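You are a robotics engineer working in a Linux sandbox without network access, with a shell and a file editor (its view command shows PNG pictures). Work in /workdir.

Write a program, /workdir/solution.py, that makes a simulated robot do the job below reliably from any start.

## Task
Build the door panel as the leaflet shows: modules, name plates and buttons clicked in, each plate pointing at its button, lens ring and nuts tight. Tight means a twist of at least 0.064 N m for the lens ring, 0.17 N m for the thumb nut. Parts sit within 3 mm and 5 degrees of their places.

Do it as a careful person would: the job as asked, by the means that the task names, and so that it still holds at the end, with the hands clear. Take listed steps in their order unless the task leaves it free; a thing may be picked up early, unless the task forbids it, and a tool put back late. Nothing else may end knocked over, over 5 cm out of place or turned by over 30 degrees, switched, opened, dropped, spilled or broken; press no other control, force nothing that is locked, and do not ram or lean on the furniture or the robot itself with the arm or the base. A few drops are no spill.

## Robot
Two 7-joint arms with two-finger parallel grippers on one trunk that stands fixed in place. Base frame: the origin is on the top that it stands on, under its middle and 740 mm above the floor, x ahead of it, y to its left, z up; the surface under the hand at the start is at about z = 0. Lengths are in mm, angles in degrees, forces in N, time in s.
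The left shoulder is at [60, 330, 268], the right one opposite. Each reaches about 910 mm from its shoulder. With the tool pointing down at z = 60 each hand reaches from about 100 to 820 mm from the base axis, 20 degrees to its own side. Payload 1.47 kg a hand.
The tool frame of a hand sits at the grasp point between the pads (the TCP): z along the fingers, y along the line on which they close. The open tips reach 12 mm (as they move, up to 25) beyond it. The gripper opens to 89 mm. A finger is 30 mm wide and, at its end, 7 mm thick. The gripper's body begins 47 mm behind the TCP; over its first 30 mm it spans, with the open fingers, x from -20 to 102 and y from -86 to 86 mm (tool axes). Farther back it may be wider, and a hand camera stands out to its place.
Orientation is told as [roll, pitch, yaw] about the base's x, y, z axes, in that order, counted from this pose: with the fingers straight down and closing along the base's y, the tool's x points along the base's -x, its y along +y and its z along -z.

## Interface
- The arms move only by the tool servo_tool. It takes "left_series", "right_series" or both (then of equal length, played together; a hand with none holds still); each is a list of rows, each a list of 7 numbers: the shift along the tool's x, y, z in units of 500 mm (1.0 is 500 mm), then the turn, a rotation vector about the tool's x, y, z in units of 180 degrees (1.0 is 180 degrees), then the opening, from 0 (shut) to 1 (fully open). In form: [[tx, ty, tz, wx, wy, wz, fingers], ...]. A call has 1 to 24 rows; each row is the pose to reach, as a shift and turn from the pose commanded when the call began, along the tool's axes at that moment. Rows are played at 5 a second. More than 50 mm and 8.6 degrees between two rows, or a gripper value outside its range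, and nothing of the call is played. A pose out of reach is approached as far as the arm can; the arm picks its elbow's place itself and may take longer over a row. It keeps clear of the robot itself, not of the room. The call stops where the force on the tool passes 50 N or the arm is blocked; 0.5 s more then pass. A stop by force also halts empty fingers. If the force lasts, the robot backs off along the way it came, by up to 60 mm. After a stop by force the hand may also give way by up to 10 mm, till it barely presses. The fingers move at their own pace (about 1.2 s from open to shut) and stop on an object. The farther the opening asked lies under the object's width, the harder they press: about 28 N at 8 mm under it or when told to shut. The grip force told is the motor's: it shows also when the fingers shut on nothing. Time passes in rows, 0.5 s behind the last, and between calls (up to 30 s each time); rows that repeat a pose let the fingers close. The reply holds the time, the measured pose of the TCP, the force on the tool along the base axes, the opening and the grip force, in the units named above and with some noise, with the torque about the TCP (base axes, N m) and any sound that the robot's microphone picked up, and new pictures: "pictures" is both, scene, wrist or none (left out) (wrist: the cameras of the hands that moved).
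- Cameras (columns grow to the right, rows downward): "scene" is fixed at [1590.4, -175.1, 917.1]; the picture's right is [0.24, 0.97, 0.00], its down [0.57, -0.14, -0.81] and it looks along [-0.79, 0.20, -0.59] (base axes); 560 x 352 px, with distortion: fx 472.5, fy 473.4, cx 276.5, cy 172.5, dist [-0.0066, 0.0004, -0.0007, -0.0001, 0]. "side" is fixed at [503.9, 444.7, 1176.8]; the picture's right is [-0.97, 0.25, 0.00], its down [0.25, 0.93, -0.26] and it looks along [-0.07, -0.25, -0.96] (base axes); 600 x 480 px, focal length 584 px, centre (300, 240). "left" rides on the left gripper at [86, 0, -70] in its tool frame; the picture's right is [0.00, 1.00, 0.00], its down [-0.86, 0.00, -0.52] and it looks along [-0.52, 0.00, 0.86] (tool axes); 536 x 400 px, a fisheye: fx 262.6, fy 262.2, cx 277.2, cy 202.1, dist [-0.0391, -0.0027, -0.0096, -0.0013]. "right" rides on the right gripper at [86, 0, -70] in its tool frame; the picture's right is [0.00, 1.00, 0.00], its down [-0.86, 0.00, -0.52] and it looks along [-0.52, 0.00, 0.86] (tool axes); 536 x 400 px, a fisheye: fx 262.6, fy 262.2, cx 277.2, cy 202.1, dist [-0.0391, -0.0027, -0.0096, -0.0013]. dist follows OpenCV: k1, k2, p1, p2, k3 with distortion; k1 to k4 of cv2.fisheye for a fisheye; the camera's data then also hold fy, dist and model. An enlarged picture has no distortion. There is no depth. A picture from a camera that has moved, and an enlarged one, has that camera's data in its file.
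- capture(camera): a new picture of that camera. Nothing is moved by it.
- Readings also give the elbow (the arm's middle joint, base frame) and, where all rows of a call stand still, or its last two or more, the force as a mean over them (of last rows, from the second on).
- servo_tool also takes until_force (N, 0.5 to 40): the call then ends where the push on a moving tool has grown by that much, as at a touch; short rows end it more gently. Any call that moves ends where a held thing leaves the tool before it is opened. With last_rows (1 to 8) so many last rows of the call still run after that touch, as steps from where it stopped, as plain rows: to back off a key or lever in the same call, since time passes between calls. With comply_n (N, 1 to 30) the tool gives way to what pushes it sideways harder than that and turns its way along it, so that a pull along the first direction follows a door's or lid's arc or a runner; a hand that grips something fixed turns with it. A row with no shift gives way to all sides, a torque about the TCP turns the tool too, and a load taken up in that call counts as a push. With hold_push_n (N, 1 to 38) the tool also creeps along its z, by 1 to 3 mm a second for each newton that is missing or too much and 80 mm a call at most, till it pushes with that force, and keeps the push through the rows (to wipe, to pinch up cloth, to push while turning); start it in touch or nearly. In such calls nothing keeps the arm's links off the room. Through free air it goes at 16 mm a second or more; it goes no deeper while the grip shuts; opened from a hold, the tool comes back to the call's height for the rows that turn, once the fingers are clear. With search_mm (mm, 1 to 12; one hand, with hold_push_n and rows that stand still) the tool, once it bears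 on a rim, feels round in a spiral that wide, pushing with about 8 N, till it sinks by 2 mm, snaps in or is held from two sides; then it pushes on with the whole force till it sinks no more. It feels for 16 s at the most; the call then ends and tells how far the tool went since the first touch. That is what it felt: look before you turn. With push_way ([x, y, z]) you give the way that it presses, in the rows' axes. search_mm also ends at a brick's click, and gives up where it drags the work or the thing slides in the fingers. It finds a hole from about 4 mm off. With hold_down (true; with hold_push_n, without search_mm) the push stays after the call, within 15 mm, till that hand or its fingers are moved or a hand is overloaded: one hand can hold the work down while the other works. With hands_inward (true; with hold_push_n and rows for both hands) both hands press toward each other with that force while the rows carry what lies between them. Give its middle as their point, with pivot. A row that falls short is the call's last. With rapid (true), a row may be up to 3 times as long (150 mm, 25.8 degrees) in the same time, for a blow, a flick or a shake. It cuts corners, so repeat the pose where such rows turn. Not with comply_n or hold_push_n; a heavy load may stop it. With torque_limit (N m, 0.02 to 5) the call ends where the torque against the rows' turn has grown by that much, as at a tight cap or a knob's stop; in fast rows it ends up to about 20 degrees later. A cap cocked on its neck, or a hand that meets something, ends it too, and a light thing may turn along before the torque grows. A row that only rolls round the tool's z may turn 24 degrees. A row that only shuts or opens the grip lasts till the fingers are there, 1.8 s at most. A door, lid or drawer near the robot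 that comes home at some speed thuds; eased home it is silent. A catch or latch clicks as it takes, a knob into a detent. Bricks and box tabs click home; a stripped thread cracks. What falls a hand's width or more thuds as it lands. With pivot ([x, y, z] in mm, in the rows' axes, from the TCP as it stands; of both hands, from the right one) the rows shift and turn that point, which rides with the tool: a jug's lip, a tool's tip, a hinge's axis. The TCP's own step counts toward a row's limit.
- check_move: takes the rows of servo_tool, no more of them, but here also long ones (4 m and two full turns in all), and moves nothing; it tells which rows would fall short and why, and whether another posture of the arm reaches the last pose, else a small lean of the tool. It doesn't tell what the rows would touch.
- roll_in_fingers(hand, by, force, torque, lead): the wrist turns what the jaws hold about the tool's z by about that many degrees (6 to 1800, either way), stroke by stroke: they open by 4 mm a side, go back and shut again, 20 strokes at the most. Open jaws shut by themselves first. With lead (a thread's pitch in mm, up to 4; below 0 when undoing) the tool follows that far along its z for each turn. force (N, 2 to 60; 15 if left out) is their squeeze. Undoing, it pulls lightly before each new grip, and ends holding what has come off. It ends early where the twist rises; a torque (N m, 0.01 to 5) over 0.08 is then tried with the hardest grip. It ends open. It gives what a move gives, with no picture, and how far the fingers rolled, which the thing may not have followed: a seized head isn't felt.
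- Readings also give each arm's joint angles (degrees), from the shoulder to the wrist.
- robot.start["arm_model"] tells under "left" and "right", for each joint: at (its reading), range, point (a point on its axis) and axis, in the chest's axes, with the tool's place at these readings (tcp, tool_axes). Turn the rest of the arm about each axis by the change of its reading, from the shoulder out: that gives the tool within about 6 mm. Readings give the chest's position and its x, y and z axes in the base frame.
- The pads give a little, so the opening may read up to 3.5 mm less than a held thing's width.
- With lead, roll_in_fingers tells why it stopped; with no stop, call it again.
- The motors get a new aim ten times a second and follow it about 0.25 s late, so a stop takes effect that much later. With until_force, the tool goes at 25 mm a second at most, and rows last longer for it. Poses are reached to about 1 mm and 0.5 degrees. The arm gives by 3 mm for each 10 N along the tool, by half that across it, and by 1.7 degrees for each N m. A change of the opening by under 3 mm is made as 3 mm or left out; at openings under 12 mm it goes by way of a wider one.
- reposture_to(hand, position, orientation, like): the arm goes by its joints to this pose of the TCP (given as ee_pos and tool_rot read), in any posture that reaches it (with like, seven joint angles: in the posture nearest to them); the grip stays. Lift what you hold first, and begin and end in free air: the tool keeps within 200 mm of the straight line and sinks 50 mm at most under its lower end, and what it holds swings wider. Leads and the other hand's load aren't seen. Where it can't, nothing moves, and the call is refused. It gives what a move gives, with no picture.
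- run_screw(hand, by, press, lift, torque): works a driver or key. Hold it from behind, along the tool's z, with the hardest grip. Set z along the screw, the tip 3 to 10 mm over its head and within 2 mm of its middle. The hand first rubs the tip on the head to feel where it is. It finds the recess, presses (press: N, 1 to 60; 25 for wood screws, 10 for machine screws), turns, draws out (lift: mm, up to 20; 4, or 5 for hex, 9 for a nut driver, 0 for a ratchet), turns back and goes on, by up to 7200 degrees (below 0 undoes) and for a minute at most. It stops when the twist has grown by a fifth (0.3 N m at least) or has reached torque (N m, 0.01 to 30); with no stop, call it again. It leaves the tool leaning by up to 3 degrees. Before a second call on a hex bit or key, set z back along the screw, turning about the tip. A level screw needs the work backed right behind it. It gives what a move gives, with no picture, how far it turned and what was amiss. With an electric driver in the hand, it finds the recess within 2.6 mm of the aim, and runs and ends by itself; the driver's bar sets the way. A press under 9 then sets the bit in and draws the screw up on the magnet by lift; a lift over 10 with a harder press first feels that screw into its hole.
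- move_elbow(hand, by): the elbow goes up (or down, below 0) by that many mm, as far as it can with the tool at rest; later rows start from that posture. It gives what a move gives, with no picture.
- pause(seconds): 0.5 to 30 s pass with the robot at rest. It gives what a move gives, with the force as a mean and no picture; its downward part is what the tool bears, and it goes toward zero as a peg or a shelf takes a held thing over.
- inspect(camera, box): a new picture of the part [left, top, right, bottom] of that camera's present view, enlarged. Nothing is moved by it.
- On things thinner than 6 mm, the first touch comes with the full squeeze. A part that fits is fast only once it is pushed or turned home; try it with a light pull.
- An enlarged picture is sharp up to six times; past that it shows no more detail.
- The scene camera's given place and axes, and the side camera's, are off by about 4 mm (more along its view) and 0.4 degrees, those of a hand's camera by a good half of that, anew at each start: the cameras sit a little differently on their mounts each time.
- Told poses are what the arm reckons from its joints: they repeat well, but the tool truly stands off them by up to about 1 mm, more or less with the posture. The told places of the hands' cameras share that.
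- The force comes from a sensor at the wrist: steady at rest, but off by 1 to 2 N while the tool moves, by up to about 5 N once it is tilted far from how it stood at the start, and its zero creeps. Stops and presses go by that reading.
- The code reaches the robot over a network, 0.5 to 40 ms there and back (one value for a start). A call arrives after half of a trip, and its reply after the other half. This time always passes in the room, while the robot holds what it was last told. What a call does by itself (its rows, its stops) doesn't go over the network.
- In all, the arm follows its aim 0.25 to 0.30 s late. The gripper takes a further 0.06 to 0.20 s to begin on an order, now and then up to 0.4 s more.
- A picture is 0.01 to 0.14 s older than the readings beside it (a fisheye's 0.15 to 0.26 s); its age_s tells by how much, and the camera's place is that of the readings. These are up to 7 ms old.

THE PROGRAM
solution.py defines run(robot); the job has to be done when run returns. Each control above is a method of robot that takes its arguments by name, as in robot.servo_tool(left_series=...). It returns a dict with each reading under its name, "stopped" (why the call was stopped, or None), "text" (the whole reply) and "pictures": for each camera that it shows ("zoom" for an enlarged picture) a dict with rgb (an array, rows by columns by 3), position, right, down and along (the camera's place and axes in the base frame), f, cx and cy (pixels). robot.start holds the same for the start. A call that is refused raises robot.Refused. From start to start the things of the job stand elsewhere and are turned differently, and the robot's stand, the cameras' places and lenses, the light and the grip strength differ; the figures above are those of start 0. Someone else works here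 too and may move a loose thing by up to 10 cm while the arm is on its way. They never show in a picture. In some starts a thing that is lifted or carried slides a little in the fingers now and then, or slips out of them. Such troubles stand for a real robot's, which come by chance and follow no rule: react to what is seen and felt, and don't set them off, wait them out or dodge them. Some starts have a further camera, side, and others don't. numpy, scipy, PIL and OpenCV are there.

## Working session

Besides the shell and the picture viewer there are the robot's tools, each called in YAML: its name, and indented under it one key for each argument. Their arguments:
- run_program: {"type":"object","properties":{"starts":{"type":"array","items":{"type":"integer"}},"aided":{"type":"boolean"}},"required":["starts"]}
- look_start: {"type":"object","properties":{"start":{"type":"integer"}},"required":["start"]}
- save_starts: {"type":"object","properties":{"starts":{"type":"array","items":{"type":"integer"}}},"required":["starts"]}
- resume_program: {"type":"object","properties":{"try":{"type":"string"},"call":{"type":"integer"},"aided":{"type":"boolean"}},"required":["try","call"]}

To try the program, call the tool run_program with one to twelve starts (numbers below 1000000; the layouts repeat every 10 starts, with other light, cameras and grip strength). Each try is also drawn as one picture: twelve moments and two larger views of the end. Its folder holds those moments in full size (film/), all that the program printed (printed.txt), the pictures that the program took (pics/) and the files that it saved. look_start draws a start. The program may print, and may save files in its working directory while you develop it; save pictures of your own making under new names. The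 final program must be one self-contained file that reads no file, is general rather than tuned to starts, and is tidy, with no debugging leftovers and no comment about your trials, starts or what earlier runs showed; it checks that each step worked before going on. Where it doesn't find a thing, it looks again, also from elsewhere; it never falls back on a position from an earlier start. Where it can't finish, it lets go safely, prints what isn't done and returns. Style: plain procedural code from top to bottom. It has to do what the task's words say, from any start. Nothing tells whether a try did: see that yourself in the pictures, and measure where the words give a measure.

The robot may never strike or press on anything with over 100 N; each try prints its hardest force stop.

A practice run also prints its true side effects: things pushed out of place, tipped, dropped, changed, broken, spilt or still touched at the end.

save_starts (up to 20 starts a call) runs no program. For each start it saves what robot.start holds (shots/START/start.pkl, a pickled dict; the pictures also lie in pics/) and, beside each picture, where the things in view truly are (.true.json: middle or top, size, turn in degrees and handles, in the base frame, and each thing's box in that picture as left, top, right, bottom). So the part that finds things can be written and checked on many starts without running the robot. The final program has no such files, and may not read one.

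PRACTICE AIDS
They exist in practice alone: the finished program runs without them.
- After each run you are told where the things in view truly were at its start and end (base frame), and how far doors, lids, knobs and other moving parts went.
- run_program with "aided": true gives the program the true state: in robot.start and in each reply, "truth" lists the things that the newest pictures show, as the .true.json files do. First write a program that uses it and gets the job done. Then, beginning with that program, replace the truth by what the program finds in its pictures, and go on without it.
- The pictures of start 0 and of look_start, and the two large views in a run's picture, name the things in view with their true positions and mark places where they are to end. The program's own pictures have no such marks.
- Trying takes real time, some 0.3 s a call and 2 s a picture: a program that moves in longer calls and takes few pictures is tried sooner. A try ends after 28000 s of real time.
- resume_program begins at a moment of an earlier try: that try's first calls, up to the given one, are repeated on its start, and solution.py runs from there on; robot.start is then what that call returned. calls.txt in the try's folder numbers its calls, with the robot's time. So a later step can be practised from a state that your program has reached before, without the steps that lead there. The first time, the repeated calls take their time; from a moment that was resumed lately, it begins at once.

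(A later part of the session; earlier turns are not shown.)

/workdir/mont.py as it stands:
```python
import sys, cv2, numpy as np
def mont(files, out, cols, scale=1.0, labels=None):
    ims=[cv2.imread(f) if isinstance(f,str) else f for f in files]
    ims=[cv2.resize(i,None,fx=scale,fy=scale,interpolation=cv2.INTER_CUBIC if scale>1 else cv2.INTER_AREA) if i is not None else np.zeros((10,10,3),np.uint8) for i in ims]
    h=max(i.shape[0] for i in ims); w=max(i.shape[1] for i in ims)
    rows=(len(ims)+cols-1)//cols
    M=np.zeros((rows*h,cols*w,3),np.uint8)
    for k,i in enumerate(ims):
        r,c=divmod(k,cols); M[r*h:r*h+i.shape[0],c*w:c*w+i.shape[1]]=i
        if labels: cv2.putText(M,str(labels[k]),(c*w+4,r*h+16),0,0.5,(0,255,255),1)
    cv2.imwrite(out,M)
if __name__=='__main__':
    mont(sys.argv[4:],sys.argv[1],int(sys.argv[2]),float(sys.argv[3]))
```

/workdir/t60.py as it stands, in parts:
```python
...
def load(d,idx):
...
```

```bash
cd /workdir; cat t60.py; echo ------; cat t30.py; echo ------; cat t35.py; echo ------; cat mock.py; echo -----; cat x/dbg.py; echo ----; cat x/drop.py; echo ----; cat x/full.py; cat build.sh
```

```text
# general search for a tumbled part, offline
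from dev import *
import time,sys,re
def load(d,idx):
    L,g=lib(); S=pickle.load(open(d+'/shots.pkl','rb')); start=int(re.search(r'start(\d+)',d)[1])
    class R: pass
    R.start=pickle.load(open(f'shots/{start%10}/start.pkl','rb')); g['begin'](R); V=[]
    for i in idx:
        p=dict(S[i],rgb=cv2.imdecode(S[i]['rgb'],1)); T=np.eye(4); T[:3,3],T[:3,:3]=p['pose']; L.MOUNT[p['hand']]=p['mount']
        V.append(L.make_view(p,p['hand'],T,p['gap']))
    L.THINGS.clear()
    for n,k,T,h in S[idx[0]]['things']: L.add_thing(n,k,T)
    return L,g,V
if __name__=='__main__':
    for d in('runs/036_start97','runs/036_start98'):
        S=pickle.load(open(d+'/shots.pkl','rb')); print([i for i,s in enumerate(S) if 'find_on_panel' in s['tag']][:14])
------
# offline planning through the whole job, from truth-like poses
from dev import *
import sys,time,os
VERB=os.environ.get('V')
np.set_printoptions(suppress=True,linewidth=200)
def world(s):
    L,g=lib(); S=pickle.load(open(f'shots/{s%10}/start.pkl','rb'))
    class R: pass
    R.start=S; g['begin'](R); lf,P=pickle.load(open('scene0.pkl','rb'))[30+s%10]
    L.add_thing('leaflet','leaflet',lf); L.add_thing('panel','panel',P); L.add_thing('mat','mat',P)
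    known={31:'019',32:'020',34:'020',36:'020',37:'020',39:'020'}.get(30+s%10)
    th=pickle.load(open(f'runs/{known}_start{30+s%10}/things.pkl','rb'))[0] if known else []
    for x in layout(s):
        name=KIND[x['name'].split()[0]]; kind=name.split()[-1]; form=L.SHAPES[kind]; c=np.array(x['centre'])
        T=L.pose(c)@L.spin(x['yaw'])@L.pose(-form['middle'])
        if x['tilt']>2:
            seen=[T for n,k,T in th if n==name and L.length(L.apply(T,form['middle'])-c)<4]
            if seen: T=seen[0]
            elif x['tilt']<45: T=L.propped(form,T)
            elif kind=='rail': T=L.pose(c)@L.spin(x['yaw'])@L.pose(turn=(-90,0,0))@L.pose(-form['middle'])
            elif kind=='plate': T=L.pose(c)@L.spin(x['yaw']-90)@L.pose(turn=(0,90,0))@L.pose(-form['middle'])
        T=L.lifted(T,-min(L.clearance(form,T[None],[t])[0] for t in L.things_of('table','mat')))
        L.add_thing(name,kind,T)
    return L,g
if __name__=='__main__':
  for s in map(int,sys.argv[1:]):
    L,g=world(s); P=L.panel()['pose']; pose,spin=L.pose,L.spin
    if s%10 in(5,8): L.THINGS[:]=[t for t in L.THINGS if t['kind']!='leaflet']
    steps=[(k,[pose((x,0,12))],3) for k,x in L.BAYS.items()]+[('ring',[pose((-101,0,42))],1)]+[(c+' plate',[pose((x,L.PLATE_Y,30))],1) for c,x in L.ROWS.items()]
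    two=lambda T:[T,spin(180)@T]
    steps+=[('button',[pose((x,L.BUTTON_Y,30))],1) for x in L.ROWS.values()]+[('rail',two(pose((0,35,30))),0)]*2+[('block',two(pose((144,0,30))),4)]*2+[('nut',two(pose((144,0,50))),0)]*2
    print('==',s); T00=time.time()
    for name,seats,rest in steps:
        kind=name.split()[-1]; t0=time.time()
        seats=[P@S for S in seats if not any(t['done'] and t['kind']==kind and L.length(t['pose'][:3,3]-(P@S)[:3,3])<3 for t in L.THINGS)]
        goals=np.concatenate([L.alike(kind,L.lifted(S,rest)) for S in seats])
        ths=[t for t in L.THINGS if t['name']==name and not t['done']]
        def say(tag,p):
            A,B=p['start']@p['hold'],p['goal']@p['hold']; h=p['hand']; tip=L.apply(p['hold'],(0,0,L.tip_reach(p['width'])))
            if VERB or tag or p['cost']>4 or abs(L.best_posture(h,A[None])[0][0,2])>90: print(f"{tag}{name:12} {h[0]} c{p['cost']:.1f} w{p['width']} tip{tip.round(1)} A{L.polar(h,A).round().astype(int)} q3 {L.best_posture(h,A[None])[0][0,2]:.0f} B{L.polar(h,B).round().astype(int)[3:]} {time.time()-t0:.1f}s")
        for rep in range(3):
            plans=[]
            for t in ths:
                p=L.plan_move(t,goals,0,coaxial=kind in('ring','nut'),worst=7 if rep==0 else 14)
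                if p: plans.append(p)
                if p and p['cost']<3: break
            if plans: break
            t=ths[0]; p=L.plan_set_down(t)
            if not p: break
            say('SET ',p); t['pose']=L.lifted(p['goal'],-min(L.clearance(t['form'],p['goal'][None],[o])[0] for o in L.things_of('table','mat')))
        if plans:
            p=min(plans,key=lambda p:p['cost']); t=p['thing']; say('',p); t.update(pose=L.lifted(p['goal'],-rest),done=True)
        else: print(name,'NONE',[L.centre(t).round() for t in ths],f"{time.time()-t0:.1f}s"); ths[0].update(pose=seats[0],done=True)
    print('  time',round(time.time()-T00))
------
# whole job on the kinematic mock, vision stubbed
from t30 import *
from mock import Mock
for s in map(int,sys.argv[1:]):
    L,g=world(s); m=Mock(g,s%10); L.STATE['robot']=m; t0=time.time(); print('==',s)
    lf=L.things_of('leaflet')[0]
    if s%10 in(5,8): lf['home']=lf['pose']; lf['pose']=pickle.load(open(f'aside{s%10}.pkl','rb'))
    g['see_leaflet']=lambda *a:0
    g['note']=lambda *a:0
    def say(p):
        m.width[p['hand']]=p['width']
        if VERB: print(p['thing']['name'],p['hand'],round(p['cost'],1),round(m.t),m.calls,round(time.time()-t0))
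    g['say']=say
    for f in('confirm','measure','check_seat'): g[f]=lambda *a:0
    g['seat_view']=lambda *a:0; g['panel_seen']=lambda *a:L.panel()['pose']
    def drag_free(t):
        h,A,B=L.plan_drag(t); print('   drag',t['name'],h); L.go(h,L.hover(A),0); L.glide(h,A); L.glide(h,B); L.glide(h,L.hover(B)); t['pose']=L.pose((B-A)[:3,3])@t['pose']
    g['drag_free']=drag_free
    gr=g['grip']
    def grip(h,t,hold,w,*a): m.width[h]=w; gr(h,t,hold,w,*a)
    g['grip']=grip
    lg=g['let_go']
    def let_go(h): m.width[h]=0; lg(h)
    g['let_go']=let_go
    rp=g['reposture']
    def reposture(h,T,q):
        if VERB: print('    reposture',h,L.joints_of(h)[0].round(),q.round())
        rp(h,T,q)
    g['reposture']=reposture
    for h in L.HANDS:
        rp(h,L.ARM[h]['home'],L.ARM[h]['parked'][0])
    def back():
        if 'home' in lf:
            m.width=dict.fromkeys(L.HANDS,30); L.put_leaflet_back(); D=lf['pose']@L.inverse(lf['home']); print('  back',L.length(L.apply(lf['pose'],lf['form']['corners'])-L.apply(lf['home'],lf['form']['corners'])).round(),(lf['pose']-lf['home'])[:3,3].round(),(L.apply(lf['pose'],L.BALANCE)-L.apply(lf['home'],L.BALANCE)).round(),L.turn_of(D).round())
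    try: L.build(); back(); [L.park(h) for h in L.HANDS]
    except L.Trouble as e: print('FAILED',e)
    print('  sim',round(m.t),'calls',m.calls,'cpu',round(time.time()-t0))
------
import pickle,numpy as np
class Mock:
    class Refused(Exception): pass
    def __init__(s,g,start):
        s.g=g; s.start=pickle.load(open(f'shots/{start}/start.pkl','rb')); s.q={h:np.array([s.start[h+'_joint angles']]) for h in('left','right')}
        s.gap={h:88.8 for h in s.q}; s.t=0; s.calls=0; s.width={h:0 for h in s.q}; s.minease=99
    def T(s,h): return s.g['forward'](h,s.q[h])[2][0]
    def reply(s,text='',stopped=None,**k):
        g=s.g; r=dict(time=round(s.t,1),text=text,stopped=stopped,pictures={}); s.calls+=1
        for h in s.q:
            T=s.T(h); r[h+'_ee_pos']=T[:3,3].round(1).tolist(); r[h+'_tool_rot']=g['Rotation'].from_matrix((T@g['DOWN'])[:3,:3]).as_euler('xyz',degrees=True).round(1).tolist()
            r[h+'_joint angles']=s.q[h][0].round(1).tolist(); r[h+'_finger_gap']=s.gap[h]; r[h+'_wrist_force']=[0,0,0]; r[h+'_ft_torque']=[0,0,0]; r[h+'_grasp_force']=0
        r.update(k); return r
    def servo_tool(s,left_series=None,right_series=None,**o):
        g=s.g
        for h,rows in(('left',left_series),('right',right_series)):
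            if not rows: continue
            assert 1<=len(rows)<=24,len(rows)
            T0=s.T(h); last=np.eye(4)
            for r in np.array(rows):
                D=g['pose'](r[:3]*500,r[3:6]*180); E=g['inverse'](last)@D; last=D; w=g['turn_of'](E)
                assert np.linalg.norm(E[:3,3])<=50 and (np.linalg.norm(w)<=8.6 or (np.linalg.norm(w[:2])<.5 and abs(w[2])<=24.01)),(E,w)
                s.q[h],m=g['solve'](h,(T0@D)[None],s.q[h],np.ones(7),6); s.gap[h]=max(r[6]*88.8,s.width[h] if r[6]*88.8<s.width[h]-2 and s.gap[h]>=s.width[h] else 0); s.t+=.2
                e=g['arm_ease'](h,s.q[h],m)[0]
                if e<-8: print('   MOCK ease',h,round(e),s.q[h].round())
        s.t+=.5
        return s.reply('snap' if len(left_series or right_series)==2 else '')
    def roll_in_fingers(s,hand,**k): s.gap[hand]+=8; s.t+=60; return s.reply('rose to the torque')
    def check_move(s,**k): return s.reply('every row is in reach')
    def move_elbow(s,**k): return s.reply()
    def pause(s,**k): return s.reply()
    def reposture_to(s,hand,position,orientation,like): s.q[hand]=np.array([like]); s.t+=2; return s.reply()
    def inspect(s,camera,box):
        assert 0<=box[0]<box[2]<=536 and 0<=box[1]<box[3]<=400,box
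        L=s.start['pictures'][camera]; f=L['f']; a=(np.array(box,float).reshape(2,2)-(L['cx'],L['cy']))/f; a=np.tan(a); F=536/(a[1]-a[0]).mean()
        return s.reply(pictures={'zoom':dict(rgb=np.zeros((536,536,3),np.uint8),f=F,cx=-a[0,0]*F,cy=-a[0,1]*F)})
def load():
    g={'__name__':'sol'}; exec(compile(open('solution.py').read(),'solution.py','exec'),g); return g
if __name__=='__main__':
    import sys
    g=load(); m=Mock(g,int(sys.argv[1])); g['run'](m); print(m.t,m.calls)
-----


# ================= development only
import pickle, time
SHOTS = []
T0 = time.time()
_make_view = make_view
def make_view(picture, hand, T, g):
    v = _make_view(picture, hand, T, g)
    import inspect as _i
    tag = "<".join(f.function for f in _i.stack()[2:5])
    SHOTS.append(dict(picture, rgb=cv2.imencode('.png', picture['rgb'])[1], tag=tag, hand=hand, pose=(T[:3, 3], T[:3, :3]), gap=g, mount=MOUNT[hand].copy(), joints=STATE[hand + "_joint angles"],
                      time=STATE["time"], truth=STATE.get("truth"), things=[(t["name"], t["kind"], t["pose"].copy(), t["hand"]) for t in THINGS]))
    v["index"] = len(SHOTS) - 1
    return v
def dump():
    pickle.dump(SHOTS, open('shots.pkl', 'wb'))
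    pickle.dump(([(t["name"], t["kind"], t["pose"]) for t in THINGS], MOUNT), open('things.pkl', 'wb'))
np.set_printoptions(suppress=True, linewidth=200)
_order = order
def order(control, **arguments):
    r = _order(control, **arguments)
    if r["stopped"] and not any(k in str(r["stopped"]) for k in ("as much as was asked", "left the tool", "it sank", "rose to the torque")): print("!! STOP", STATE["time"], control, {k: v for k, v in arguments.items() if "series" not in k}, extra(r)[:300], STATE["left_wrist_force"], STATE["right_wrist_force"])
    if "leant" in r["text"]: print("!! LEANT", control, extra(r), STATE["left_joint angles"], STATE["right_joint angles"])
    return r
def extra(r): return " | ".join(l for l in r["text"].split("\n") if l and not l.startswith(("left_", "right_", "time", "chest", "left joints", "right joints")))
def st(h, tag=""):
    r = STATE
    print(f"{tag} t={r['time']} real={time.time()-T0:.0f} p={r[h+'_ee_pos']} rpy={r[h+'_tool_rot']} F={r[h+'_wrist_force']} T={r[h+'_ft_torque']} gap={r[h+'_finger_gap']} q={r[h+'_joint angles']}", extra(r))
def show(T): return f"{T[:3,3].round(2)} yaw {heading(T[:3,0]):.2f} tilt {angle_between(T[:3,2],UP):.2f}"

_in_reach = in_reach
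def in_reach(hand, poses):
    ok = _in_reach(hand, poses)
    if not ok:
        q = joints_of(hand)
        for T in poses: q = solve(hand, T[None], q, np.ones(7), 4)[0]
        t = STATE["text"]; print("   refused:", hand, len(poses), t[t.find("(row"):][:85].replace("\n", " "), joints_of(hand)[0].round(), q[0].round(), polar(hand, poses[-1]).round())
    return ok

_reposture = reposture
def reposture(h, T, q):
    q0 = joints_of(h)[0]
    try: _reposture(h, T, q)
    except Trouble: print("   reposture REFUSED", h, q0.round()[:3], q.round()[:3], bool(held(h)), T[2, 3].round()); raise
    if np.abs(joints_of(h)[0] - q).max() > 15: print("   reposture off", h, q0.round()[:3], q.round()[:3], joints_of(h)[0].round()[:3], bool(held(h)))
def note(tag, thing, value, T):
    print(f"   {STATE['time']:.0f} {tag} {value:.2f} d{T[:3,3].round(1)} r{turn_of(T).round(1)}", brief() if tag in ("touch", "search", "press", "roll") else "")
def brief():
    t = extra(STATE)
    for a, b in (("the force on the tool changed by as much as was asked", "TOUCH"), ("stopped in ", ""), ("the twist at the wrist rose to the torque asked for", "TIGHT")): t = t.replace(a, b)
    import re
    return re.sub(r"hardest press of base[^|]*\|?|the (left|right) tool went |stops so far[^|]*\|?|; the commanded[^|]*|\((left|right) hand\)", "", t)[:130] + f" F{max((STATE[h + '_wrist_force'] for h in HANDS), key=length)}"
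def say(p):
    h = p["hand"]; A, B = p["start"] @ p["hold"], p["goal"] @ p["hold"]
    print(f"{p['thing']['name']} t={STATE['time']:.0f} real={time.time()-T0:.0f} {h} c{p['cost']:.1f} w{p['width']} tip{apply(p['hold'], (0, 0, tip_reach(p['width']))).round(1)} A{polar(h, A).round().astype(int)} B{polar(h, B).round().astype(int)}")

CHECKS = []
def checkpoint(tag):
    CHECKS.append(dict(tag=tag, time=STATE["time"], things=[{k: v for k, v in t.items() if k != "form"} for t in THINGS], mount=dict(MOUNT), arm=ARM, opening=dict(OPENING),
                       lens={h: dict(l, rgb=l["rgb"].shape) for h, l in LENS.items()}))
    CHECKS[-1] = pickle.loads(pickle.dumps(CHECKS[-1])); pickle.dump(CHECKS, open('checks.pkl', 'wb'))
def restore(robot, c):
    STATE.update(robot.start, robot=robot, clicks=0, rounds=1); ARM.update(c["arm"]); MOUNT.update(c["mount"]); OPENING.update(c["opening"])
    LENS.update({h: dict(l, rgb=np.zeros(l["rgb"], np.uint8)) for h, l in c["lens"].items()})
    THINGS[:] = [dict(dict(tried=[]), **t, form=SHAPES[t["kind"]]) for t in c["things"]]
    for h in HANDS:
        home = from_polar(h, PARKED[h][0]); ARM[h].update(home=home, parked=posture(h, home[None], PARKED[h][1])[0])
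    order("pause", seconds=0.5)
_install = install
def install(name, *a):
    checkpoint(name); return _install(name, *a)
----


DROP = {}
_set_in = set_in
def set_in(hand, seat):
    if not DROP:
        rng = np.random.default_rng(int(STATE["robot"].start["pictures"]["scene"]["rgb"].sum())); first = rng.choice([0, 3, 7, 10])
        DROP.update(rng=rng, steps={k for k in range(first, 16) if rng.random() < 0.3 + first / 30}); print("drops at", sorted(DROP["steps"]))
    step, rng, thing = 16 - len(steps_left()), DROP["rng"], held(hand)
    if step in DROP["steps"]:
        DROP["steps"].discard(step)
        T = panel()["pose"] @ seat; T = turned_about(T, T[:3, 3], UP * rng.uniform(-40, 40))
        T[:3, 3] = apply(panel()["pose"], (np.clip(seat[0, 3] + rng.uniform(-110, 110), -150, 150), rng.uniform(-30, 30), rng.uniform(72, 85)))
        go(hand, T @ thing["hold"])
        thing.update(hand=None, lost=True); set_fingers(hand, opening_for(thing["width"], 6)); order("pause", seconds=1.0)
        raise Trouble(f"DROPPED at {apply(inverse(panel()['pose']), T[:3, 3]).round()}")
    return _set_in(hand, seat)
----

_run = run
def run(robot):
    try: _run(robot)
    finally:
        dump(); print(" " * 3000); print("end", STATE["time"], "real", round(time.time() - T0), "done", sum(t["done"] for t in THINGS))
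#!/bin/bash
# ./build.sh            -> final solution.py (development hooks stripped)
# ./build.sh x/foo.py   -> src + experiment files
if [ $# -eq 0 ]; then cat src/*.py | grep -v -E '^\s*(note|say|checkpoint)\(' > solution.py; else cat src/*.py "$@" > solution.py; fi
```

```bash
cd /workdir; cat src/f_move.py src/g_find.py src/g_look.py
```

```text
# ---------------------------------------------------------------- moving and taking pictures

STATE = {}
OPENING = {}
LENS = {}
FULL_GAP, PARTS_TOP = 88.8, 45.0


def order(control, **arguments):
    try:
        reply = getattr(STATE["robot"], control)(**arguments)
    except STATE["robot"].Refused as refusal:
        raise Trouble(f"{control} was refused: {refusal}")
    STATE.update(reply, clicks=STATE["clicks"] + ("snap" in reply["text"]))
    return reply


def tool(hand):
    turn = Rotation.from_euler("xyz", STATE[hand + "_tool_rot"], degrees=True).as_rotvec()
    return pose(STATE[hand + "_ee_pos"], np.degrees(turn)) @ DOWN


def downward(hand):
    """The way straight down in the tool's axes."""
    return (-tool(hand)[2, :3]).tolist()


def gap(hand):
    return STATE[hand + "_finger_gap"]


def force_on(hand):
    return vec(*STATE[hand + "_wrist_force"])


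def joints_of(hand):
    return np.array([STATE[hand + "_joint angles"]])


def series(hand, poses):
    steps = inverse(tool(hand)) @ np.array(poses)
    turns, fingers = turn_of(steps), np.full(len(steps), np.clip(OPENING[hand] / FULL_GAP, 0, 1))
    for before, turn in zip(turns, turns[1:]):
        if length(turn - before) > 180:
            turn -= 360 * unit(turn)
    return {hand + "_series": np.c_[steps[:, :3, 3] / 500, turns / 180, fingers].tolist()}


def play(hand, poses, **options):
    """Plays tool poses as rows of one call, and keeps track of what the hand holds."""
    reply = order("servo_tool", **series(hand, poses), **options)
    thing = held(hand)
    if thing:
        thing["pose"] = tool(hand) @ inverse(thing["hold"])
        if gap(hand) < thing["width"] - min(5, thing["width"] / 2):
            thing.update(hand=None, lost=True)
            raise Trouble(f"the {thing['name']} slipped out of the fingers")
    return reply


def set_fingers(hand, opening):
    OPENING[hand] = opening
    return play(hand, [tool(hand)])


def follow(hand, poses):
    """Goes through poses in free air."""
    poses = list(poses)
    for _ in range(len(poses) // 22 + 4):
        stop = play(hand, poses[:22])["stopped"]
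        if stop and "left the tool" not in stop:
            raise Trouble(f"the {hand} hand was {stop}")
        apart = [length(T[:3, 3] - tool(hand)[:3, 3]) + 5 * length(turn_of(T @ inverse(tool(hand)))) for T in poses[:22]]
        poses = poses[np.argmin(apart) if stop else 22:]
        if not poses:
            return
    raise Trouble(f"the {hand} hand keeps stopping")


def line(A, B, step, angle=7):
    """Poses on the straight way from A to B."""
    shift, turn = B[:3, 3] - A[:3, 3], turn_of(B @ inverse(A))
    count = int(max(length(shift) / step, length(turn) / angle)) + 1
    return [pose(shift * k / count) @ turned_about(A, A[:3, 3], turn * k / count) for k in range(1, count + 1)]


def glide(hand, T, step=30):
    follow(hand, line(tool(hand), T, step) + [T])


def settle(hand, T, tolerance):
    """Takes up what is left between the tool and its aim."""
    for _ in range(3):
        if length(tool(hand)[:3, 3] - T[:3, 3]) < tolerance and length(turn_of(T @ inverse(tool(hand)))) < tolerance:
            break
        glide(hand, T)


def touch(hand, T, force, step=5):
    """Goes straight toward T, and tells whether the tool met something on the way."""
    for _ in range(3):
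        stop = play(hand, line(tool(hand), T, step)[:24], until_force=force)["stopped"]
        if not stop or "left the tool" not in stop:
            break
    return bool(stop)


def reposture(hand, T, joints):
    """Takes the arm by its joints to this tool pose, in this posture."""
    angles = Rotation.from_matrix((T @ DOWN)[:3, :3]).as_euler("xyz", degrees=True)
    order("reposture_to", hand=hand, position=T[:3, 3].tolist(), orientation=angles.tolist(), like=joints.tolist())


def swing(hand, stops, fine):
    """Tool poses through polar stops, in steps that servo_tool takes, each cut into so many parts."""
    poses = []
    for a, b in zip(stops, stops[1:]):
        probe = from_polar(hand, np.linspace(a, b, 9))
        shifts, turns = length(np.diff(probe[:, :3, 3], axis=0)), length(turn_of(probe[1:] @ inverse(probe[:-1])))
        count = int(8 * max(shifts.max() / 44, turns.max() / 7.5)) + 1
        poses += list(from_polar(hand, np.linspace(a, b, count * fine + 1)[1:]))
    return np.array(poses)


def hand_room(hand, poses):
    """The room around the hand and what it holds in each pose; parts may lie anywhere on the table."""
    thing, narrow = held(hand), round(min(gap(hand), OPENING[hand]))
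    bodies = [(thing["form"], poses @ inverse(thing["hold"]))] if thing else []
    bodies.append((hand_shape(narrow, round(max(gap(hand), OPENING[hand]))), poses))
    return np.min([np.minimum(clearance(form, T, resting()), apply(T, form["corners"])[..., 2].min(1) - PARTS_TOP)
                   for form, T in bodies], 0)


def ways(hand, target):
    """The rows of ways to the target on which the hand touches nothing, the lowest first."""
    a, b = polar(hand, tool(hand)), polar(hand, target)
    a[5] += 360 * round((-MIRROR[hand] * joints_of(hand)[0, 6] - a[5]) / 360)
    margin = min(12, *hand_room(hand, np.array([tool(hand), target]))) - 1.5
    for rise, pull in [(None, 0), *product((0, 30, 70, 130, 210, 300), (0, 0.8))]:
        ups = [] if rise is None else [p + (0, 0, max(a[2], b[2]) + rise - p[2], 0, 0, 0) for p in (a, b)]
        for up, p in zip(ups, (a, b)):
            up[1] += np.clip(np.clip(p[1], 330, 560) - p[1], *(pull * (up[2] - p[2]) * vec(-1, 1)))
        if hand_room(hand, swing(hand, [a, *ups, b], 3)).min() >= margin:
            yield swing(hand, [a, *ups, b], 4 if held(hand) and held(hand)["kind"] == "leaflet" else 1)


def posture_costs(hand, starts, miss, poses):
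    """What it costs to bring the arm into each of these postures and to follow the poses from there."""
    now, here = joints_of(hand), tool(hand)
    steps = [(joints, miss) for joints in np.linspace(now, starts, 9)]
    for T in poses:
        steps.append(solve(hand, np.tile(T, (len(starts), 1, 1)), steps[-1][0], np.ones(7), 4))
    ease = arm_ease(hand, *map(np.concatenate, zip(*steps))).reshape(len(steps), -1)
    costs = strain(steps[-1][0], ease[9:].min(0)) + np.abs(starts - now).max(1) / 200
    costs[ease.min(0) < min(0, ease[0, 0]) - 2] = np.inf
    for k in np.flatnonzero(costs < costs[0]):
        swept = forward(hand, np.linspace(now[0], starts[k], 9))[2]
        if hand_room(hand, swept @ inverse(swept[0]) @ here).min() < min(5, hand_room(hand, here[None])[0] - 3):
            costs[k] = np.inf
    return costs


def set_elbow(hand, poses):
    """Swings the elbow, if need be, so that the arm can follow these poses; tells whether it can."""
    elbows = list(ELBOWS)
    for reluctance in (0.8, 20, 20, np.inf):
        options = [(joints_of(hand), [0])] + [posture(hand, tool(hand)[None], elbow) for elbow in elbows]
        starts, miss = map(np.concatenate, zip(*options))
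        costs = posture_costs(hand, starts, miss, poses) + np.r_[0, [reluctance] * len(elbows)]
        best = np.argmin(costs)
        if best == 0:
            return costs[0] < np.inf
        del elbows[best - 1]
        with suppress(Trouble):
            reposture(hand, tool(hand), starts[best])
    return False


def in_reach(hand, poses):
    some = np.unique(np.linspace(0, len(poses) - 1, 24).round().astype(int))
    return "every row is in reach" in order("check_move", **series(hand, poses[some]))["text"]


def travel(hand, target, opening=None, alone=True):
    """Goes to the target, clear of everything; tells whether there was a way."""
    if alone and not held(OTHER[hand]):
        park(OTHER[hand])
    before = OPENING[hand]
    OPENING[hand] = before if opening is None else opening
    for poses in ways(hand, target):
        if set_elbow(hand, poses) and in_reach(hand, poses):
            follow(hand, [*poses, target, target])
            return True
    OPENING[hand] = before
    return False


def go(hand, target, opening=None, alone=True):
    """Goes to the target, if need be by way of a pose in which the arm can change its posture freely."""
    if travel(hand, target, opening, alone):
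        return
    here, there = polar(hand, tool(hand)), polar(hand, target)
    for way in ((there[0], 440, 220), (here[0], 440, 220), (20 * MIRROR[hand], 500, 320)):
        if travel(hand, from_polar(hand, (*way, 0, 0, there[5])), None, alone):
            if travel(hand, target, opening, alone):
                return
    raise Trouble(f"the {hand} hand finds no free way")


def park(hand):
    """Takes an arm out of the other's way."""
    home, parked = ARM[hand]["home"], ARM[hand]["parked"]
    if length(tool(hand)[:3, 3] - home[:3, 3]) > 30:
        go(hand, home, alone=False)
    if np.abs(joints_of(hand) - parked).max() > 20:
        with suppress(Trouble):
            reposture(hand, home, parked[0])


def photo(hand, points, border=0):
    """An enlarged picture of these points from the hand's camera."""
    lens, local = LENS[hand], apply(inverse(tool(hand) @ MOUNT[hand]), points)
    off = np.radians(angle_between(local, UP))
    bent = off * np.polyval([*lens["dist"][::-1], 1], off ** 2)
    size = np.array(lens["rgb"].shape[1::-1]) - 1
    pixels = np.clip((lens["cx"], lens["cy"]) + lens["f"] * bent[:, None] * unit(local[:, :2]), 0, size)
    half = int(np.clip(np.ptp(pixels, axis=0).max() / 2 + lens["f"] * border / length(local).mean(), 40, 150))
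    u, v = np.clip((pixels.min(0) + pixels.max(0)) / 2, half, size - half).astype(int).tolist()
    picture = order("inspect", camera=hand, box=[u - half, v - half, u + half, v + half])["pictures"]["zoom"]
    return make_view(picture, hand, tool(hand), gap(hand))


def begin(robot):
    STATE.update(robot.start, robot=robot, clicks=0, rounds=0)
    THINGS.clear()
    add_thing("table", "table", pose())
    add_thing("trunk", "trunk", pose())
    for hand in HANDS:
        learn_arm(hand, robot.start)
        add_thing(hand + " arm", "column", pose(ARM[hand]["shoulder"] * (1, 1, 0)))
        LENS[hand], OPENING[hand] = robot.start["pictures"][hand], FULL_GAP
        MOUNT[hand] = inverse(tool(hand)) @ pose_of_axes(*(LENS[hand][k] for k in ("right", "down", "along", "position")))


# ---------------------------------------------------------------- searching a plane
# The views are laid onto planes at several heights. Edges that really lie at a height fall
# together there, and a shape is sought by summing them along its own edges.

CELL, LEVEL = 1.5, 4.0
AROUND = np.array(list(product((-1, 0, 1), repeat=3)))


def cells(low, high):
    xs, ys = np.meshgrid(*(np.arange(a, b, CELL) for a, b in zip(low, high)))
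    return np.dstack([xs, ys, 0 * xs])


def shown_cells(view, points, others):
    coarse = points[::6, ::6]
    shown = seen(view, coarse.reshape(-1, 3), others).reshape(coarse.shape[:2])
    shown = np.kron(ndimage.binary_erosion(shown, border_value=1), np.ones((6, 6), int))
    return shown[:points.shape[0], :points.shape[1]]


def edge_maps(views, plane, grid, others=(), fine=1):
    """A function that gives, for a height and one of 8 directions, how well the views show such edges."""
    @lru_cache(maxsize=None)
    def field(level):
        total, count = np.zeros(grid.shape[:2], np.complex64), np.full(grid.shape[:2], 0.4, np.float32)
        points = apply(plane, grid + level * LEVEL * UP)
        for view in views:
            shown = shown_cells(view, points, others)
            for window in ndimage.find_objects(shown):
                pixels = project(view, points[window])
                image = sample(view["colour"], cv2.resize(pixels, None, fx=fine, fy=fine))
                slope = (cv2.Sobel(image, cv2.CV_32F, 1, 0) + 1j * cv2.Sobel(image, cv2.CV_32F, 0, 1)) * fine / 8
                doubled = np.sum(slope ** 2, 2).reshape(len(pixels), fine, -1, fine).mean((1, 3))
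                strength = np.sqrt(np.abs(doubled)) + 1e-3
                total[window] += shown[window] * doubled / strength / (
                    cv2.dilate(strength, np.ones((5, 5))) + 1 + 2 * view["grain"])
                count[window] += shown[window]
        return total / count

    @lru_cache(maxsize=None)
    def layer(level, direction):
        return (-120 * np.real(field(level) * np.exp(-1j * np.pi / 4 * direction))).astype(np.int16)

    return layer


def top_edges(form, T, count):
    """Some of the edge samples that show from above, with rare directions favoured: points, directions."""
    above = apply(inverse(T), T[:3, 3] + 1e5 * UP)
    edges = facing_edges(form["edges"], above, 0.5)
    edges = edges[~hidden(form["solids"], edges[:, :3], above, 0.5)]
    directions = np.round(heading(edges[:, 3:6] @ T[:3, :3].T) / 22.5).astype(int) % 8
    shares = np.cumsum(edges[:, 14] / np.bincount(directions)[directions] ** 0.5)
    chosen = np.searchsorted(shares, (np.arange(count) + 0.5) / count * shares[-1])
    return apply(T, edges[chosen, :3]), directions[chosen].tolist()


def add_shifted(total, image, shift):
    ends = [[slice(max(0, sign * step), max(0, size + sign * step)) for step, size in zip(shift, total.shape)]
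            for sign in (-1, 1)]
    total[tuple(ends[0])] += image[tuple(ends[1])]


def search(form, starts, layer, grid, filled=None):
    """The likeliest places of a shape, each a shift of one of its start poses, with their scores.

    filled tells how likely something lies in each cell: it should under the shape, and not around it.
    """
    best, which = np.full(grid.shape[:2], -9999, np.int16), np.zeros(grid.shape[:2], int)
    filled = None if filled is None else (200 * filled).astype(np.int16)
    for k, T in enumerate(starts):
        points, directions = top_edges(form, T, 80)
        maps = [layer(round(z / LEVEL), direction) for z, direction in zip(points[:, 2], directions)]
        if filled is not None:
            signs = AROUND[(np.abs(AROUND @ T[2, :3]) < 0.6) & AROUND.any(1)][:8]
            probes = [signs * (form["size"] / 2 + margin) for margin in (-4, 12)]
            points = np.r_[points, apply(T, form["middle"] + np.concatenate(probes))]
            maps += [filled] * len(signs) + [-filled // 2] * len(signs)
        total = np.zeros_like(best)
        for image, shift in zip(maps, np.round(points[:, 1::-1] / CELL).astype(int).tolist()):
            add_shifted(total, image, shift)
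        which[total > best] = k
        best = np.maximum(best, total)
    peaks = np.argwhere((best == ndimage.maximum_filter(best, int(form["size"].min() / CELL / 4) | 3)) & (best > 1200))
    peaks = sorted(map(tuple, peaks), key=lambda cell: -best[cell])
    return [(pose(grid[cell]) @ starts[which[cell]], best[cell] / 9600) for cell in peaks[:150]]


def lying(form, up, yaw, height):
    """The shape with this direction up, its middle over the origin and its foot at this height."""
    T = spin(yaw) @ pose(turn=turn_onto(vec(*up), UP))
    return pose(-apply(T, form["middle"]) * (1, 1, 0) + (height - apply(T, form["corners"])[:, 2].min()) * UP) @ T


def period_of(kind, up):
    return PERIOD[kind] if abs(up[2]) == 1 else 360


def ways_to_lie(kind, up, heights):
    form, period = SHAPES[kind], period_of(kind, up)
    count = max(1, round(period * length(form["size"][:2]) / 500))
    return [lying(form, up, period * k / count, height) for k in range(count) for height in heights]


def search_space(form, stacks, points, possible):
    """The likeliest poses of a shape that lies any way up, with its middle at one of the possible points.

    stacks holds, for each of the 8 directions, the edge maps of all the points' levels.
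    """
    longest, count, found = np.argmax(form["size"]), round(0.6 * length(form["size"])), []
    pitches = min(15, 1300 / form["size"][longest]) * np.arange(-4, 5)
    blank = np.where(possible, 0, -9999).astype(np.int16)
    for pitch, roll in np.radians(list(product(pitches, range(0, 360, 15)))):
        up, peaks = np.roll([np.sin(pitch), np.cos(pitch) * np.cos(roll), np.cos(pitch) * np.sin(roll)], longest), []
        for T in spin(np.arange(count) * 360 / count) @ pose(turn=turn_onto(up, UP)) @ pose(-form["middle"]):
            (edges, directions), total = top_edges(form, T, 60), blank.copy()
            for direction, shift in zip(directions, np.round(edges[:, ::-1] / (LEVEL, CELL, CELL)).astype(int).tolist()):
                add_shifted(total, stacks[direction], shift)
            peaks.append((total.max(), pose(points.reshape(-1, 3)[np.argmax(total)]) @ T))
        found += sorted(peaks, key=lambda peak: -peak[0])[:2]
    return [T for _, T in sorted(found, key=lambda peak: -peak[0])[:80]]


# ---------------------------------------------------------------- looking

TALL = ("leaflet", "trunk", "column")
SIGHT = unit(vec(-0.23, 0, 1))
SURVEY = [*product(["left"], ((230, 450), (310, 320), (400, 210), (500, 100), (330, -60), (220, 50), (90, 130), (140, 230))),
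          *product(["right"], ((440, 20), (610, -10), (720, -130), (800, -250), (670, -400), (560, -290), (450, -170),
                               (290, -190)))]
TABLE = vec(-590, -245), vec(590, 300)  # where parts can lie, in the panel's frame
BEARINGS = {"left": (-68, 65), "right": (8, 60)}


def gaze(hand, origin, point, facing):
    """The tool pose that puts the camera at the origin and shows the point clear of the fingers."""
    T = spin(np.asarray(facing) + 180) @ DOWN
    return pose(origin, turn_onto(apply(T, SIGHT), point - origin)) @ T @ pose(-MOUNT[hand][:3, 3])


def overview(hand, spot, height=470):
    """A wide view of a spot on the table from high above, or None if there is no way there."""
    point, shoulder = vec(*spot, 0), ARM[hand]["shoulder"] * (1, 1, 0)
    bearing = np.clip(heading(point - shoulder), *BEARINGS[hand])
    origin = shoulder + apply(spin(bearing), (np.clip(length(point - shoulder), 340, 620), 0, height))
    if travel(hand, gaze(hand, origin, point, bearing), FULL_GAP):
        return photo(hand, [point], 0.47 * length(point - origin))
    return None


def overviews(stops):
    """Wide views of these spots, each by its hand. Every round of looking is from a little elsewhere."""
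    STATE["rounds"] += 1
    aside = apply(spin(137 * STATE["rounds"]), (35, 0, 0))[:2] * (STATE["rounds"] > 1)
    return [view for view in (overview(hand, spot + aside) for hand, spot in stops) if view]


def in_sight(hand, points):
    """Whether the hand's camera has a near and free view of the points from above, as it stands."""
    E = tool(hand) @ MOUNT[hand]
    slopes = apply(inverse(E), points)
    slopes = slopes[:, :2] / np.maximum(slopes[:, 2:], 1)
    free = not any(hidden(thing["form"]["solids"], apply(inverse(thing["pose"]), points),
                          apply(inverse(thing["pose"]), E[:3, 3]), 0).any() for thing in things_of(*TALL))
    return (free and np.all((slopes > (-0.7, -0.05)) & (slopes < 0.7)) and length(points - E[:3, 3]).max() < 340
            and angle_between(E[:3, 3] - points, UP).max() < 42)


def come_to_see(hand, point, far, facing, earlier=(), opening=FULL_GAP):
    """Brings the camera that far from a point, facing about that way, and not where earlier ones stood."""
    ways = np.array([apply(spin(a) @ pose(turn=(0, slant, 0)), UP) for slant in (14, 28, 42) for a in range(0, 360, 30)])
    ways, turns = np.tile(ways, (12, 1)), np.repeat(np.arange(-180, 180, 30), len(ways))
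    origins = point + far * apply(spin(facing), ways)
    poses = gaze(hand, origins, point, facing + turns)
    cost = np.abs(turns) / 50 + angle_between(poses[:, :3, 2], -UP) / 20 + best_posture(hand, poses)[1]
    if len(earlier):
        cost += np.maximum(26 - angle_between(origins[:, None] - point, np.array(earlier) - point).min(1), 0) / 3
    for thing in things_of(*TALL):
        back = inverse(thing["pose"])
        cost += 10 * hidden(thing["form"]["solids"], apply(back, origins), apply(back, point), -10)
    poses = poses[[k for k in np.argsort(cost)[:60] if cost[k] < np.inf]]
    return any(travel(hand, T, opening) for T in poses[hand_room(hand, poses) > 15][:6])
```

```bash
cd /workdir; ./lg2.sh runs/037_start116 60 | cut -c1-220; cat lg2.sh; cat t61.py; cat dev.py | head -60
```

```text
drops at [7, 9, 10, 13, 15]
reader: the reader did not click in
button: DROPPED at [140. -11. 75.]
 812 button 0.36 d[220.6 77.2 17.3] r[-53.6 89.2 -89.3] 
!! STOP 936.5 servo_tool {'hold_push_n': 6, 'push_way': [0.20278729535651258, -0.003418125489716206, 0.979216844861304]} stop
 980 button 0.41 d[218.3 72.4 15.9] r[81.1 46.3 46.3] 
 1026 button 0.39 d[211.3 61.4 15.9] r[84.9 35.3 35.3] 
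 1103 button 0.42 d[222. 72.4 16. ] r[83.3 40.4 40.4] 
 1150 button 0.40 d[203.2 52.7 16.7] r[ -40.1 102.4 -102.3] 
button: no hand can take the button
button t=1150 left c10.5 w16 A[ -62 336 40 -4 46 -161] B[-51 314 39 36 26 -54]
 1181 confirm 0.28 d[-0.2 -0.4 0.8] r[ 0.1 -0. -0. ] 
 1211 button 0.54 d[266.7 107.9 7.5] r[ -0. 0. -45.] 
button: DROPPED at [76. 26. 72.]
 1311 button 0.52 d[303.8 -85.8 -0.5] r[ 0. 0. 135.4] 
rail: DROPPED at [84. -4. 82.]
 1568 on panel 0.09 d[361. -52. 62.9] r[-115.9 35.4 -30.2] 
 1801 on panel 0.10 d[367.3 -55.4 68.8] r[-103.2 34.7 -24.9] 
rail: the rail is not in sight
 2052 on panel 0.10 d[344.5 -53.3 76.9] r[ 34.1 78.7 135. ] 
rail: the rail is not in sight
 2258 on panel 0.10 d[379.7 -29.2 60.3] r[ 75.6 -23.8 -30.2] 
rail: the rail is not in sight
 2462 on panel 0.13 d[360.8 -33. 66.6] r[ 27.5 54.4 129.8] 
rail: the rail is not in sight
 2669 on panel 0.11 d[363.4 -47.1 55.7] r[ 13. 37.5 138.9] 
rail: the rail is not in sight
 2895 on panel 0.05 d[365.7 -60.6 58. ] r[ 26.6 114.2 84.4] 
rail: the rail is not in sight
 3150 on panel 0.11 d[379.8 -29.2 59.9] r[ 74.7 -23.2 -29.7] 
rail: the rail is not in sight
 3370 on panel 0.12 d[383.5 -16.2 60.2] r[ 27.6 -8.7 -43.9] 
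rail: the rail is not in sight
Giving up: the rail is not in sight. Parts not in place: rail, block, block, nut, nut
end 3378.6 real 7064 done 11
#!/bin/bash
# ./lg2.sh RUN [N]: troubles and finds only
grep -v "refused\|^ *$" $1/printed.txt | awk '/ t=[0-9]+ real/{f=1} f' | grep -v " press \| panel [0-9.]* d\[ *-\?[012]\.\| grip \| in hand 0\.[2-9]\| touch \| seated 0\.[3-9]\| roll \| search \| confirm 0\.[3-9]\| c[0-5]\.[0-9] w\|reposture" | sed -E 's/ +/ /g; s/ real=[0-9]+//; s/ tip\[[^]]*\]//' | cut -c1-125 | uniq | head -${2:-40}
from t60 import *
# t61.py RUN NAME [n-th search]
def case(d,name,n=0,usewide=True,show=True):
    S=pickle.load(open(d+'/shots.pkl','rb')); on=['find_on_panel' in s['tag'] for s in S]
    i0=[i for i in range(len(S)) if on[i] and not on[i-1]][n]; i1=i0
    while i1<len(S) and on[i1]: i1+=1
    wide=[i for i in range(i0) if S[i]['tag'].startswith('overview')][-16:]
    L,g,V=load(d,list(range(i0,i1))+wide); kind=name.split()[-1]; form=L.SHAPES[kind]; views,W=V[:i1-i0],V[i1-i0:]; t=time.time()
    F=L.places_on_panel(kind,views+W*usewide); print('search',round(time.time()-t))
    R=[(*L.best_fit(kind,[T],views,L.screens(),8),k) for k,T in enumerate(F)]; R.sort(key=lambda r:-r[0])
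    for m,_,T,k in R[:6]: print(k,round(m,2),L.apply(T,form['middle']).round(1),T[2,:3].round(2))
    T=R[0][2]; vs=sorted(views,key=lambda v:-L.seen(v,L.apply(T,form['corners'])).mean())[:3]
    if show: cv2.imwrite('v/a.png',np.hstack([cv2.resize(draw(L,v,[(form,T)]),(450,450)) for v in vs]))
if __name__=='__main__': case(sys.argv[1],sys.argv[2],*map(int,sys.argv[3:]))
import glob,pickle,cv2,numpy as np
from mont import mont
def lib(*names):
    g={'__name__':'sol'}
    for f in sorted(glob.glob('src/*.py')):
        if not names or f[4] in names: exec(compile(open(f).read(),f,'exec'),g)
    return type('L',(),{k:(staticmethod(v) if callable(v) else v) for k,v in g.items() if not k.startswith('__')}),g
def old_views(L,run):
    from ds import load
    V=[]
    for d in load(run):
        T=np.eye(4); T[:3,3],T[:3,:3]=d['pose']
        v=L.make_view(d,d['hand'],T,d['gap']); v['tag']=d['tag']; v['m0']=L.inverse(T)@L.pose_of_axes(*(d[k] for k in('right','down','along','position'))); V.append(v)
    for h in('left','right'):
        M=[v['m0'] for v in V if v['hand']==h]
        if M:
            T=np.mean(M,0); T[:3,:3]=L.Rotation.from_matrix(T[:3,:3]).as_matrix(); L.MOUNT[h]=T
    return V
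def draw(L,view,items,s=1.0,gamma=0.75,crop=None):
    im=(255*(view['rgb'][:,:,::-1]/255.)**gamma).astype(np.uint8); im=cv2.resize(im,None,fx=s,fy=s,interpolation=cv2.INTER_CUBIC)
    allp=[]
    for form,T in items:
        e=L.visible_edges(form,T,view)
        if not len(e): continue
        for u in (L.project(view,L.apply(T,e[:,:3]))+.5)*s-.5: cv2.circle(im,(int(u[0]*16),int(u[1]*16)),16,(0,0,255),-1,cv2.LINE_AA,4); allp.append(u)
    if crop and allp:
        c=(np.min(allp,0)+np.max(allp,0))/2; im=cv2.getRectSubPix(im,(crop,crop),tuple(map(float,c)))
    return im
def show(L,T): return f"{T[:3,3].round(2)} yaw {L.heading(T[:3,0]):.2f} tilt {L.angle_between(T[:3,2],L.UP):.2f}"
def pic_views(L,g,start,run='017'):
    import json
    d=glob.glob(f'runs/{run}_start{start}')[0]; V=[]
    S=pickle.load(open(f'shots/{start%10}/start.pkl','rb'))
    class R: pass
    R.start=S; g['begin'](R)
    for k,f in enumerate(sorted(glob.glob(d+'/pics/*_zoom.json'))[:16]):
        p=json.load(open(f)); p['rgb']=cv2.imread(f[:-4]+'png')[:,:,::-1].copy(); h='left' if k<8 else 'right'
        E=L.pose_of_axes(*(p[k] for k in('right','down','along','position')))
        V.append(L.make_view(p,h,E@L.inverse(L.MOUNT[h]),88.8))
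    return V
def layout(start):
    import json
    return json.load(open('layouts.json'))[start%10]
KIND={'side':'rail','end':'block','camera':'camera','speaker':'speaker','reader':'reader','lens':'ring','white':'white plate','yellow':'yellow plate','green':'green plate','call':'button','thumb':'nut'}
NAMES=['camera','speaker','reader','block','block','rail','rail','ring','yellow plate','green plate','white plate','nut','nut','button','button','button']
def compare(L,things,s,full=False):
    row=[]; used=[]
    for th in things:
        name,kind,T=th['name'],th['kind'],th['pose']
        if name not in NAMES: continue
        m=L.apply(T,L.SHAPES[kind]['middle'])
        near=min([x for x in layout(s) if KIND[x['name'].split()[0]]==name],key=lambda x:L.length(m-x['centre'])); d=L.length(m-near['centre'])
        tilt=L.angle_between(T[:3,2],L.UP); dy=L.wrap(L.heading(T[:3,0])-near['yaw']); per=L.PERIOD[kind]; dy=(dy+per/2)%per-per/2 if per else 0
        bad=d>3 or abs(tilt-near['tilt'])>6 or (abs(dy)>4 and near['tilt']<45)
        if near['centre'] in used: row.append('DUP')
        used.append(near['centre'])
        row.append(f"{name[:3]}:{th.get('merit',0):.2f}"+(f"[{'!!' if bad else ''}d{(m-near['centre']).round(1)} tilt{tilt:.0f}/{near['tilt']} dy{dy:.0f}]" if bad or full else ''))
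    return ' '.join(row)
def run_views(L,g,d,start):
    S=pickle.load(open(f'shots/{start%10}/start.pkl','rb'))
```

```bash
cd /workdir; cat > t62.py <<'E'
from t60 import *
d='runs/037_start116'
S=pickle.load(open(d+'/shots.pkl','rb'))
for i,s in enumerate(S):
    if s['time']>1330 and s['time']<2060 and (i==0 or s['tag']!=S[i-1]['tag']): print(i,round(s['time']),s['tag'])
tr=[t for t in S[-1]['truth'] if 'rail' in t['name']]; print(tr)
for s in S[::-1]:
    tr=[t for t in s['truth'] if 'rail' in t['name']]
    if len(tr)==2: print(s['time'],tr); break
E
python3 t62.py | cut -c1-900; cat shot.py
```

```text
150 1341 confirm<take<fetch
151 1351 measure<set_in<set_in
152 1351 seat_view<set_in<set_in
153 1370 seat_view<check_seat<press
154 1382 confirm<take<fetch
155 1397 overview<<genexpr><overviews
158 1414 study<find_parts<find_again
162 1440 overview<<genexpr><overviews
175 1480 study<find_parts<find_again
177 1503 study<find_on_panel<find_again
185 1575 confirm<take<fetch
186 1585 measure<set_in<set_in
187 1585 seat_view<set_in<set_in
188 1596 seat_view<check_seat<bring
189 1605 overview<<genexpr><overviews
192 1632 study<find_parts<find_again
194 1647 overview<<genexpr><overviews
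207 1689 study<find_parts<find_again
209 1708 study<find_on_panel<find_again
220 1814 overview<<genexpr><overviews
223 1833 study<find_parts<find_again
233 1895 overview<<genexpr><overviews
246 1939 study<find_parts<find_again
248 1960 study<find_on_panel<find_again
[{'name': 'side rail', 'centre': [399.0, -96.0, 53.0], 'size': [254.0, 14.0, 30.0], 'yaw': 135.0, 'tilt': 0, 'foot_top_z': [38.0, 68.0]}, {'name': 'side rail', 'centre': [394.0, 63.0, 20.0], 'size': [254.0, 14.0, 30.0], 'yaw': -37.0, 'tilt': 111, 'foot_top_z': [8.0, 31.0]}]
3369.6 [{'name': 'side rail', 'centre': [399.0, -96.0, 53.0], 'size': [254.0, 14.0, 30.0], 'yaw': 135.0, 'tilt': 0, 'foot_top_z': [38.0, 68.0]}, {'name': 'side rail', 'centre': [394.0, 63.0, 20.0], 'size': [254.0, 14.0, 30.0], 'yaw': -37.0, 'tilt': 111, 'foot_top_z': [8.0, 31.0]}]
#!/usr/bin/env python3
# ./shot.py RUN t0 t1 [tagpart] : montage of the shots in that span, with known things drawn
import sys,cv2,pickle,numpy as np
S=pickle.load(open(sys.argv[1]+'/shots.pkl','rb')); spans=[a.split(':') for a in sys.argv[2:]]
c=[(i,s) for i,s in enumerate(S) if any(float(a[0])<=s['time']<=float(a[1]) and (len(a)<3 or a[2] in s['tag']) for a in spans)][:12]
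print([(i,s['tag'].split('<')[0],s['hand'][0],round(s['time'])) for i,s in c]); w=400 if len(c)>6 else 500; n=4 if len(c)>6 else 3
ims=[cv2.putText(cv2.resize(cv2.imdecode(s['rgb'],1)[...,::-1],(w,w)).copy(),f"{i} {s['time']:.0f}",(5,20),0,.7,(0,0,255),2) for i,s in c]
ims+=[ims[0]*0]*(-len(ims)%n); cv2.imwrite('v/a.png',np.vstack([np.hstack(ims[k:k+n]) for k in range(0,len(ims),n)]))
```

```bash
cd /workdir; ./shot.py runs/037_start116 1604:1692
```

```text
[(189, 'overview', 'l', 1605), (190, 'overview', 'r', 1622), (191, 'overview', 'r', 1624), (192, 'study', 'l', 1632), (193, 'study', 'l', 1634), (194, 'overview', 'l', 1647), (195, 'overview', 'l', 1648), (196, 'overview', 'l', 1650), (197, 'overview', 'l', 1654), (198, 'overview', 'l', 1656), (199, 'overview', 'l', 1658), (200, 'overview', 'l', 1660)]
```

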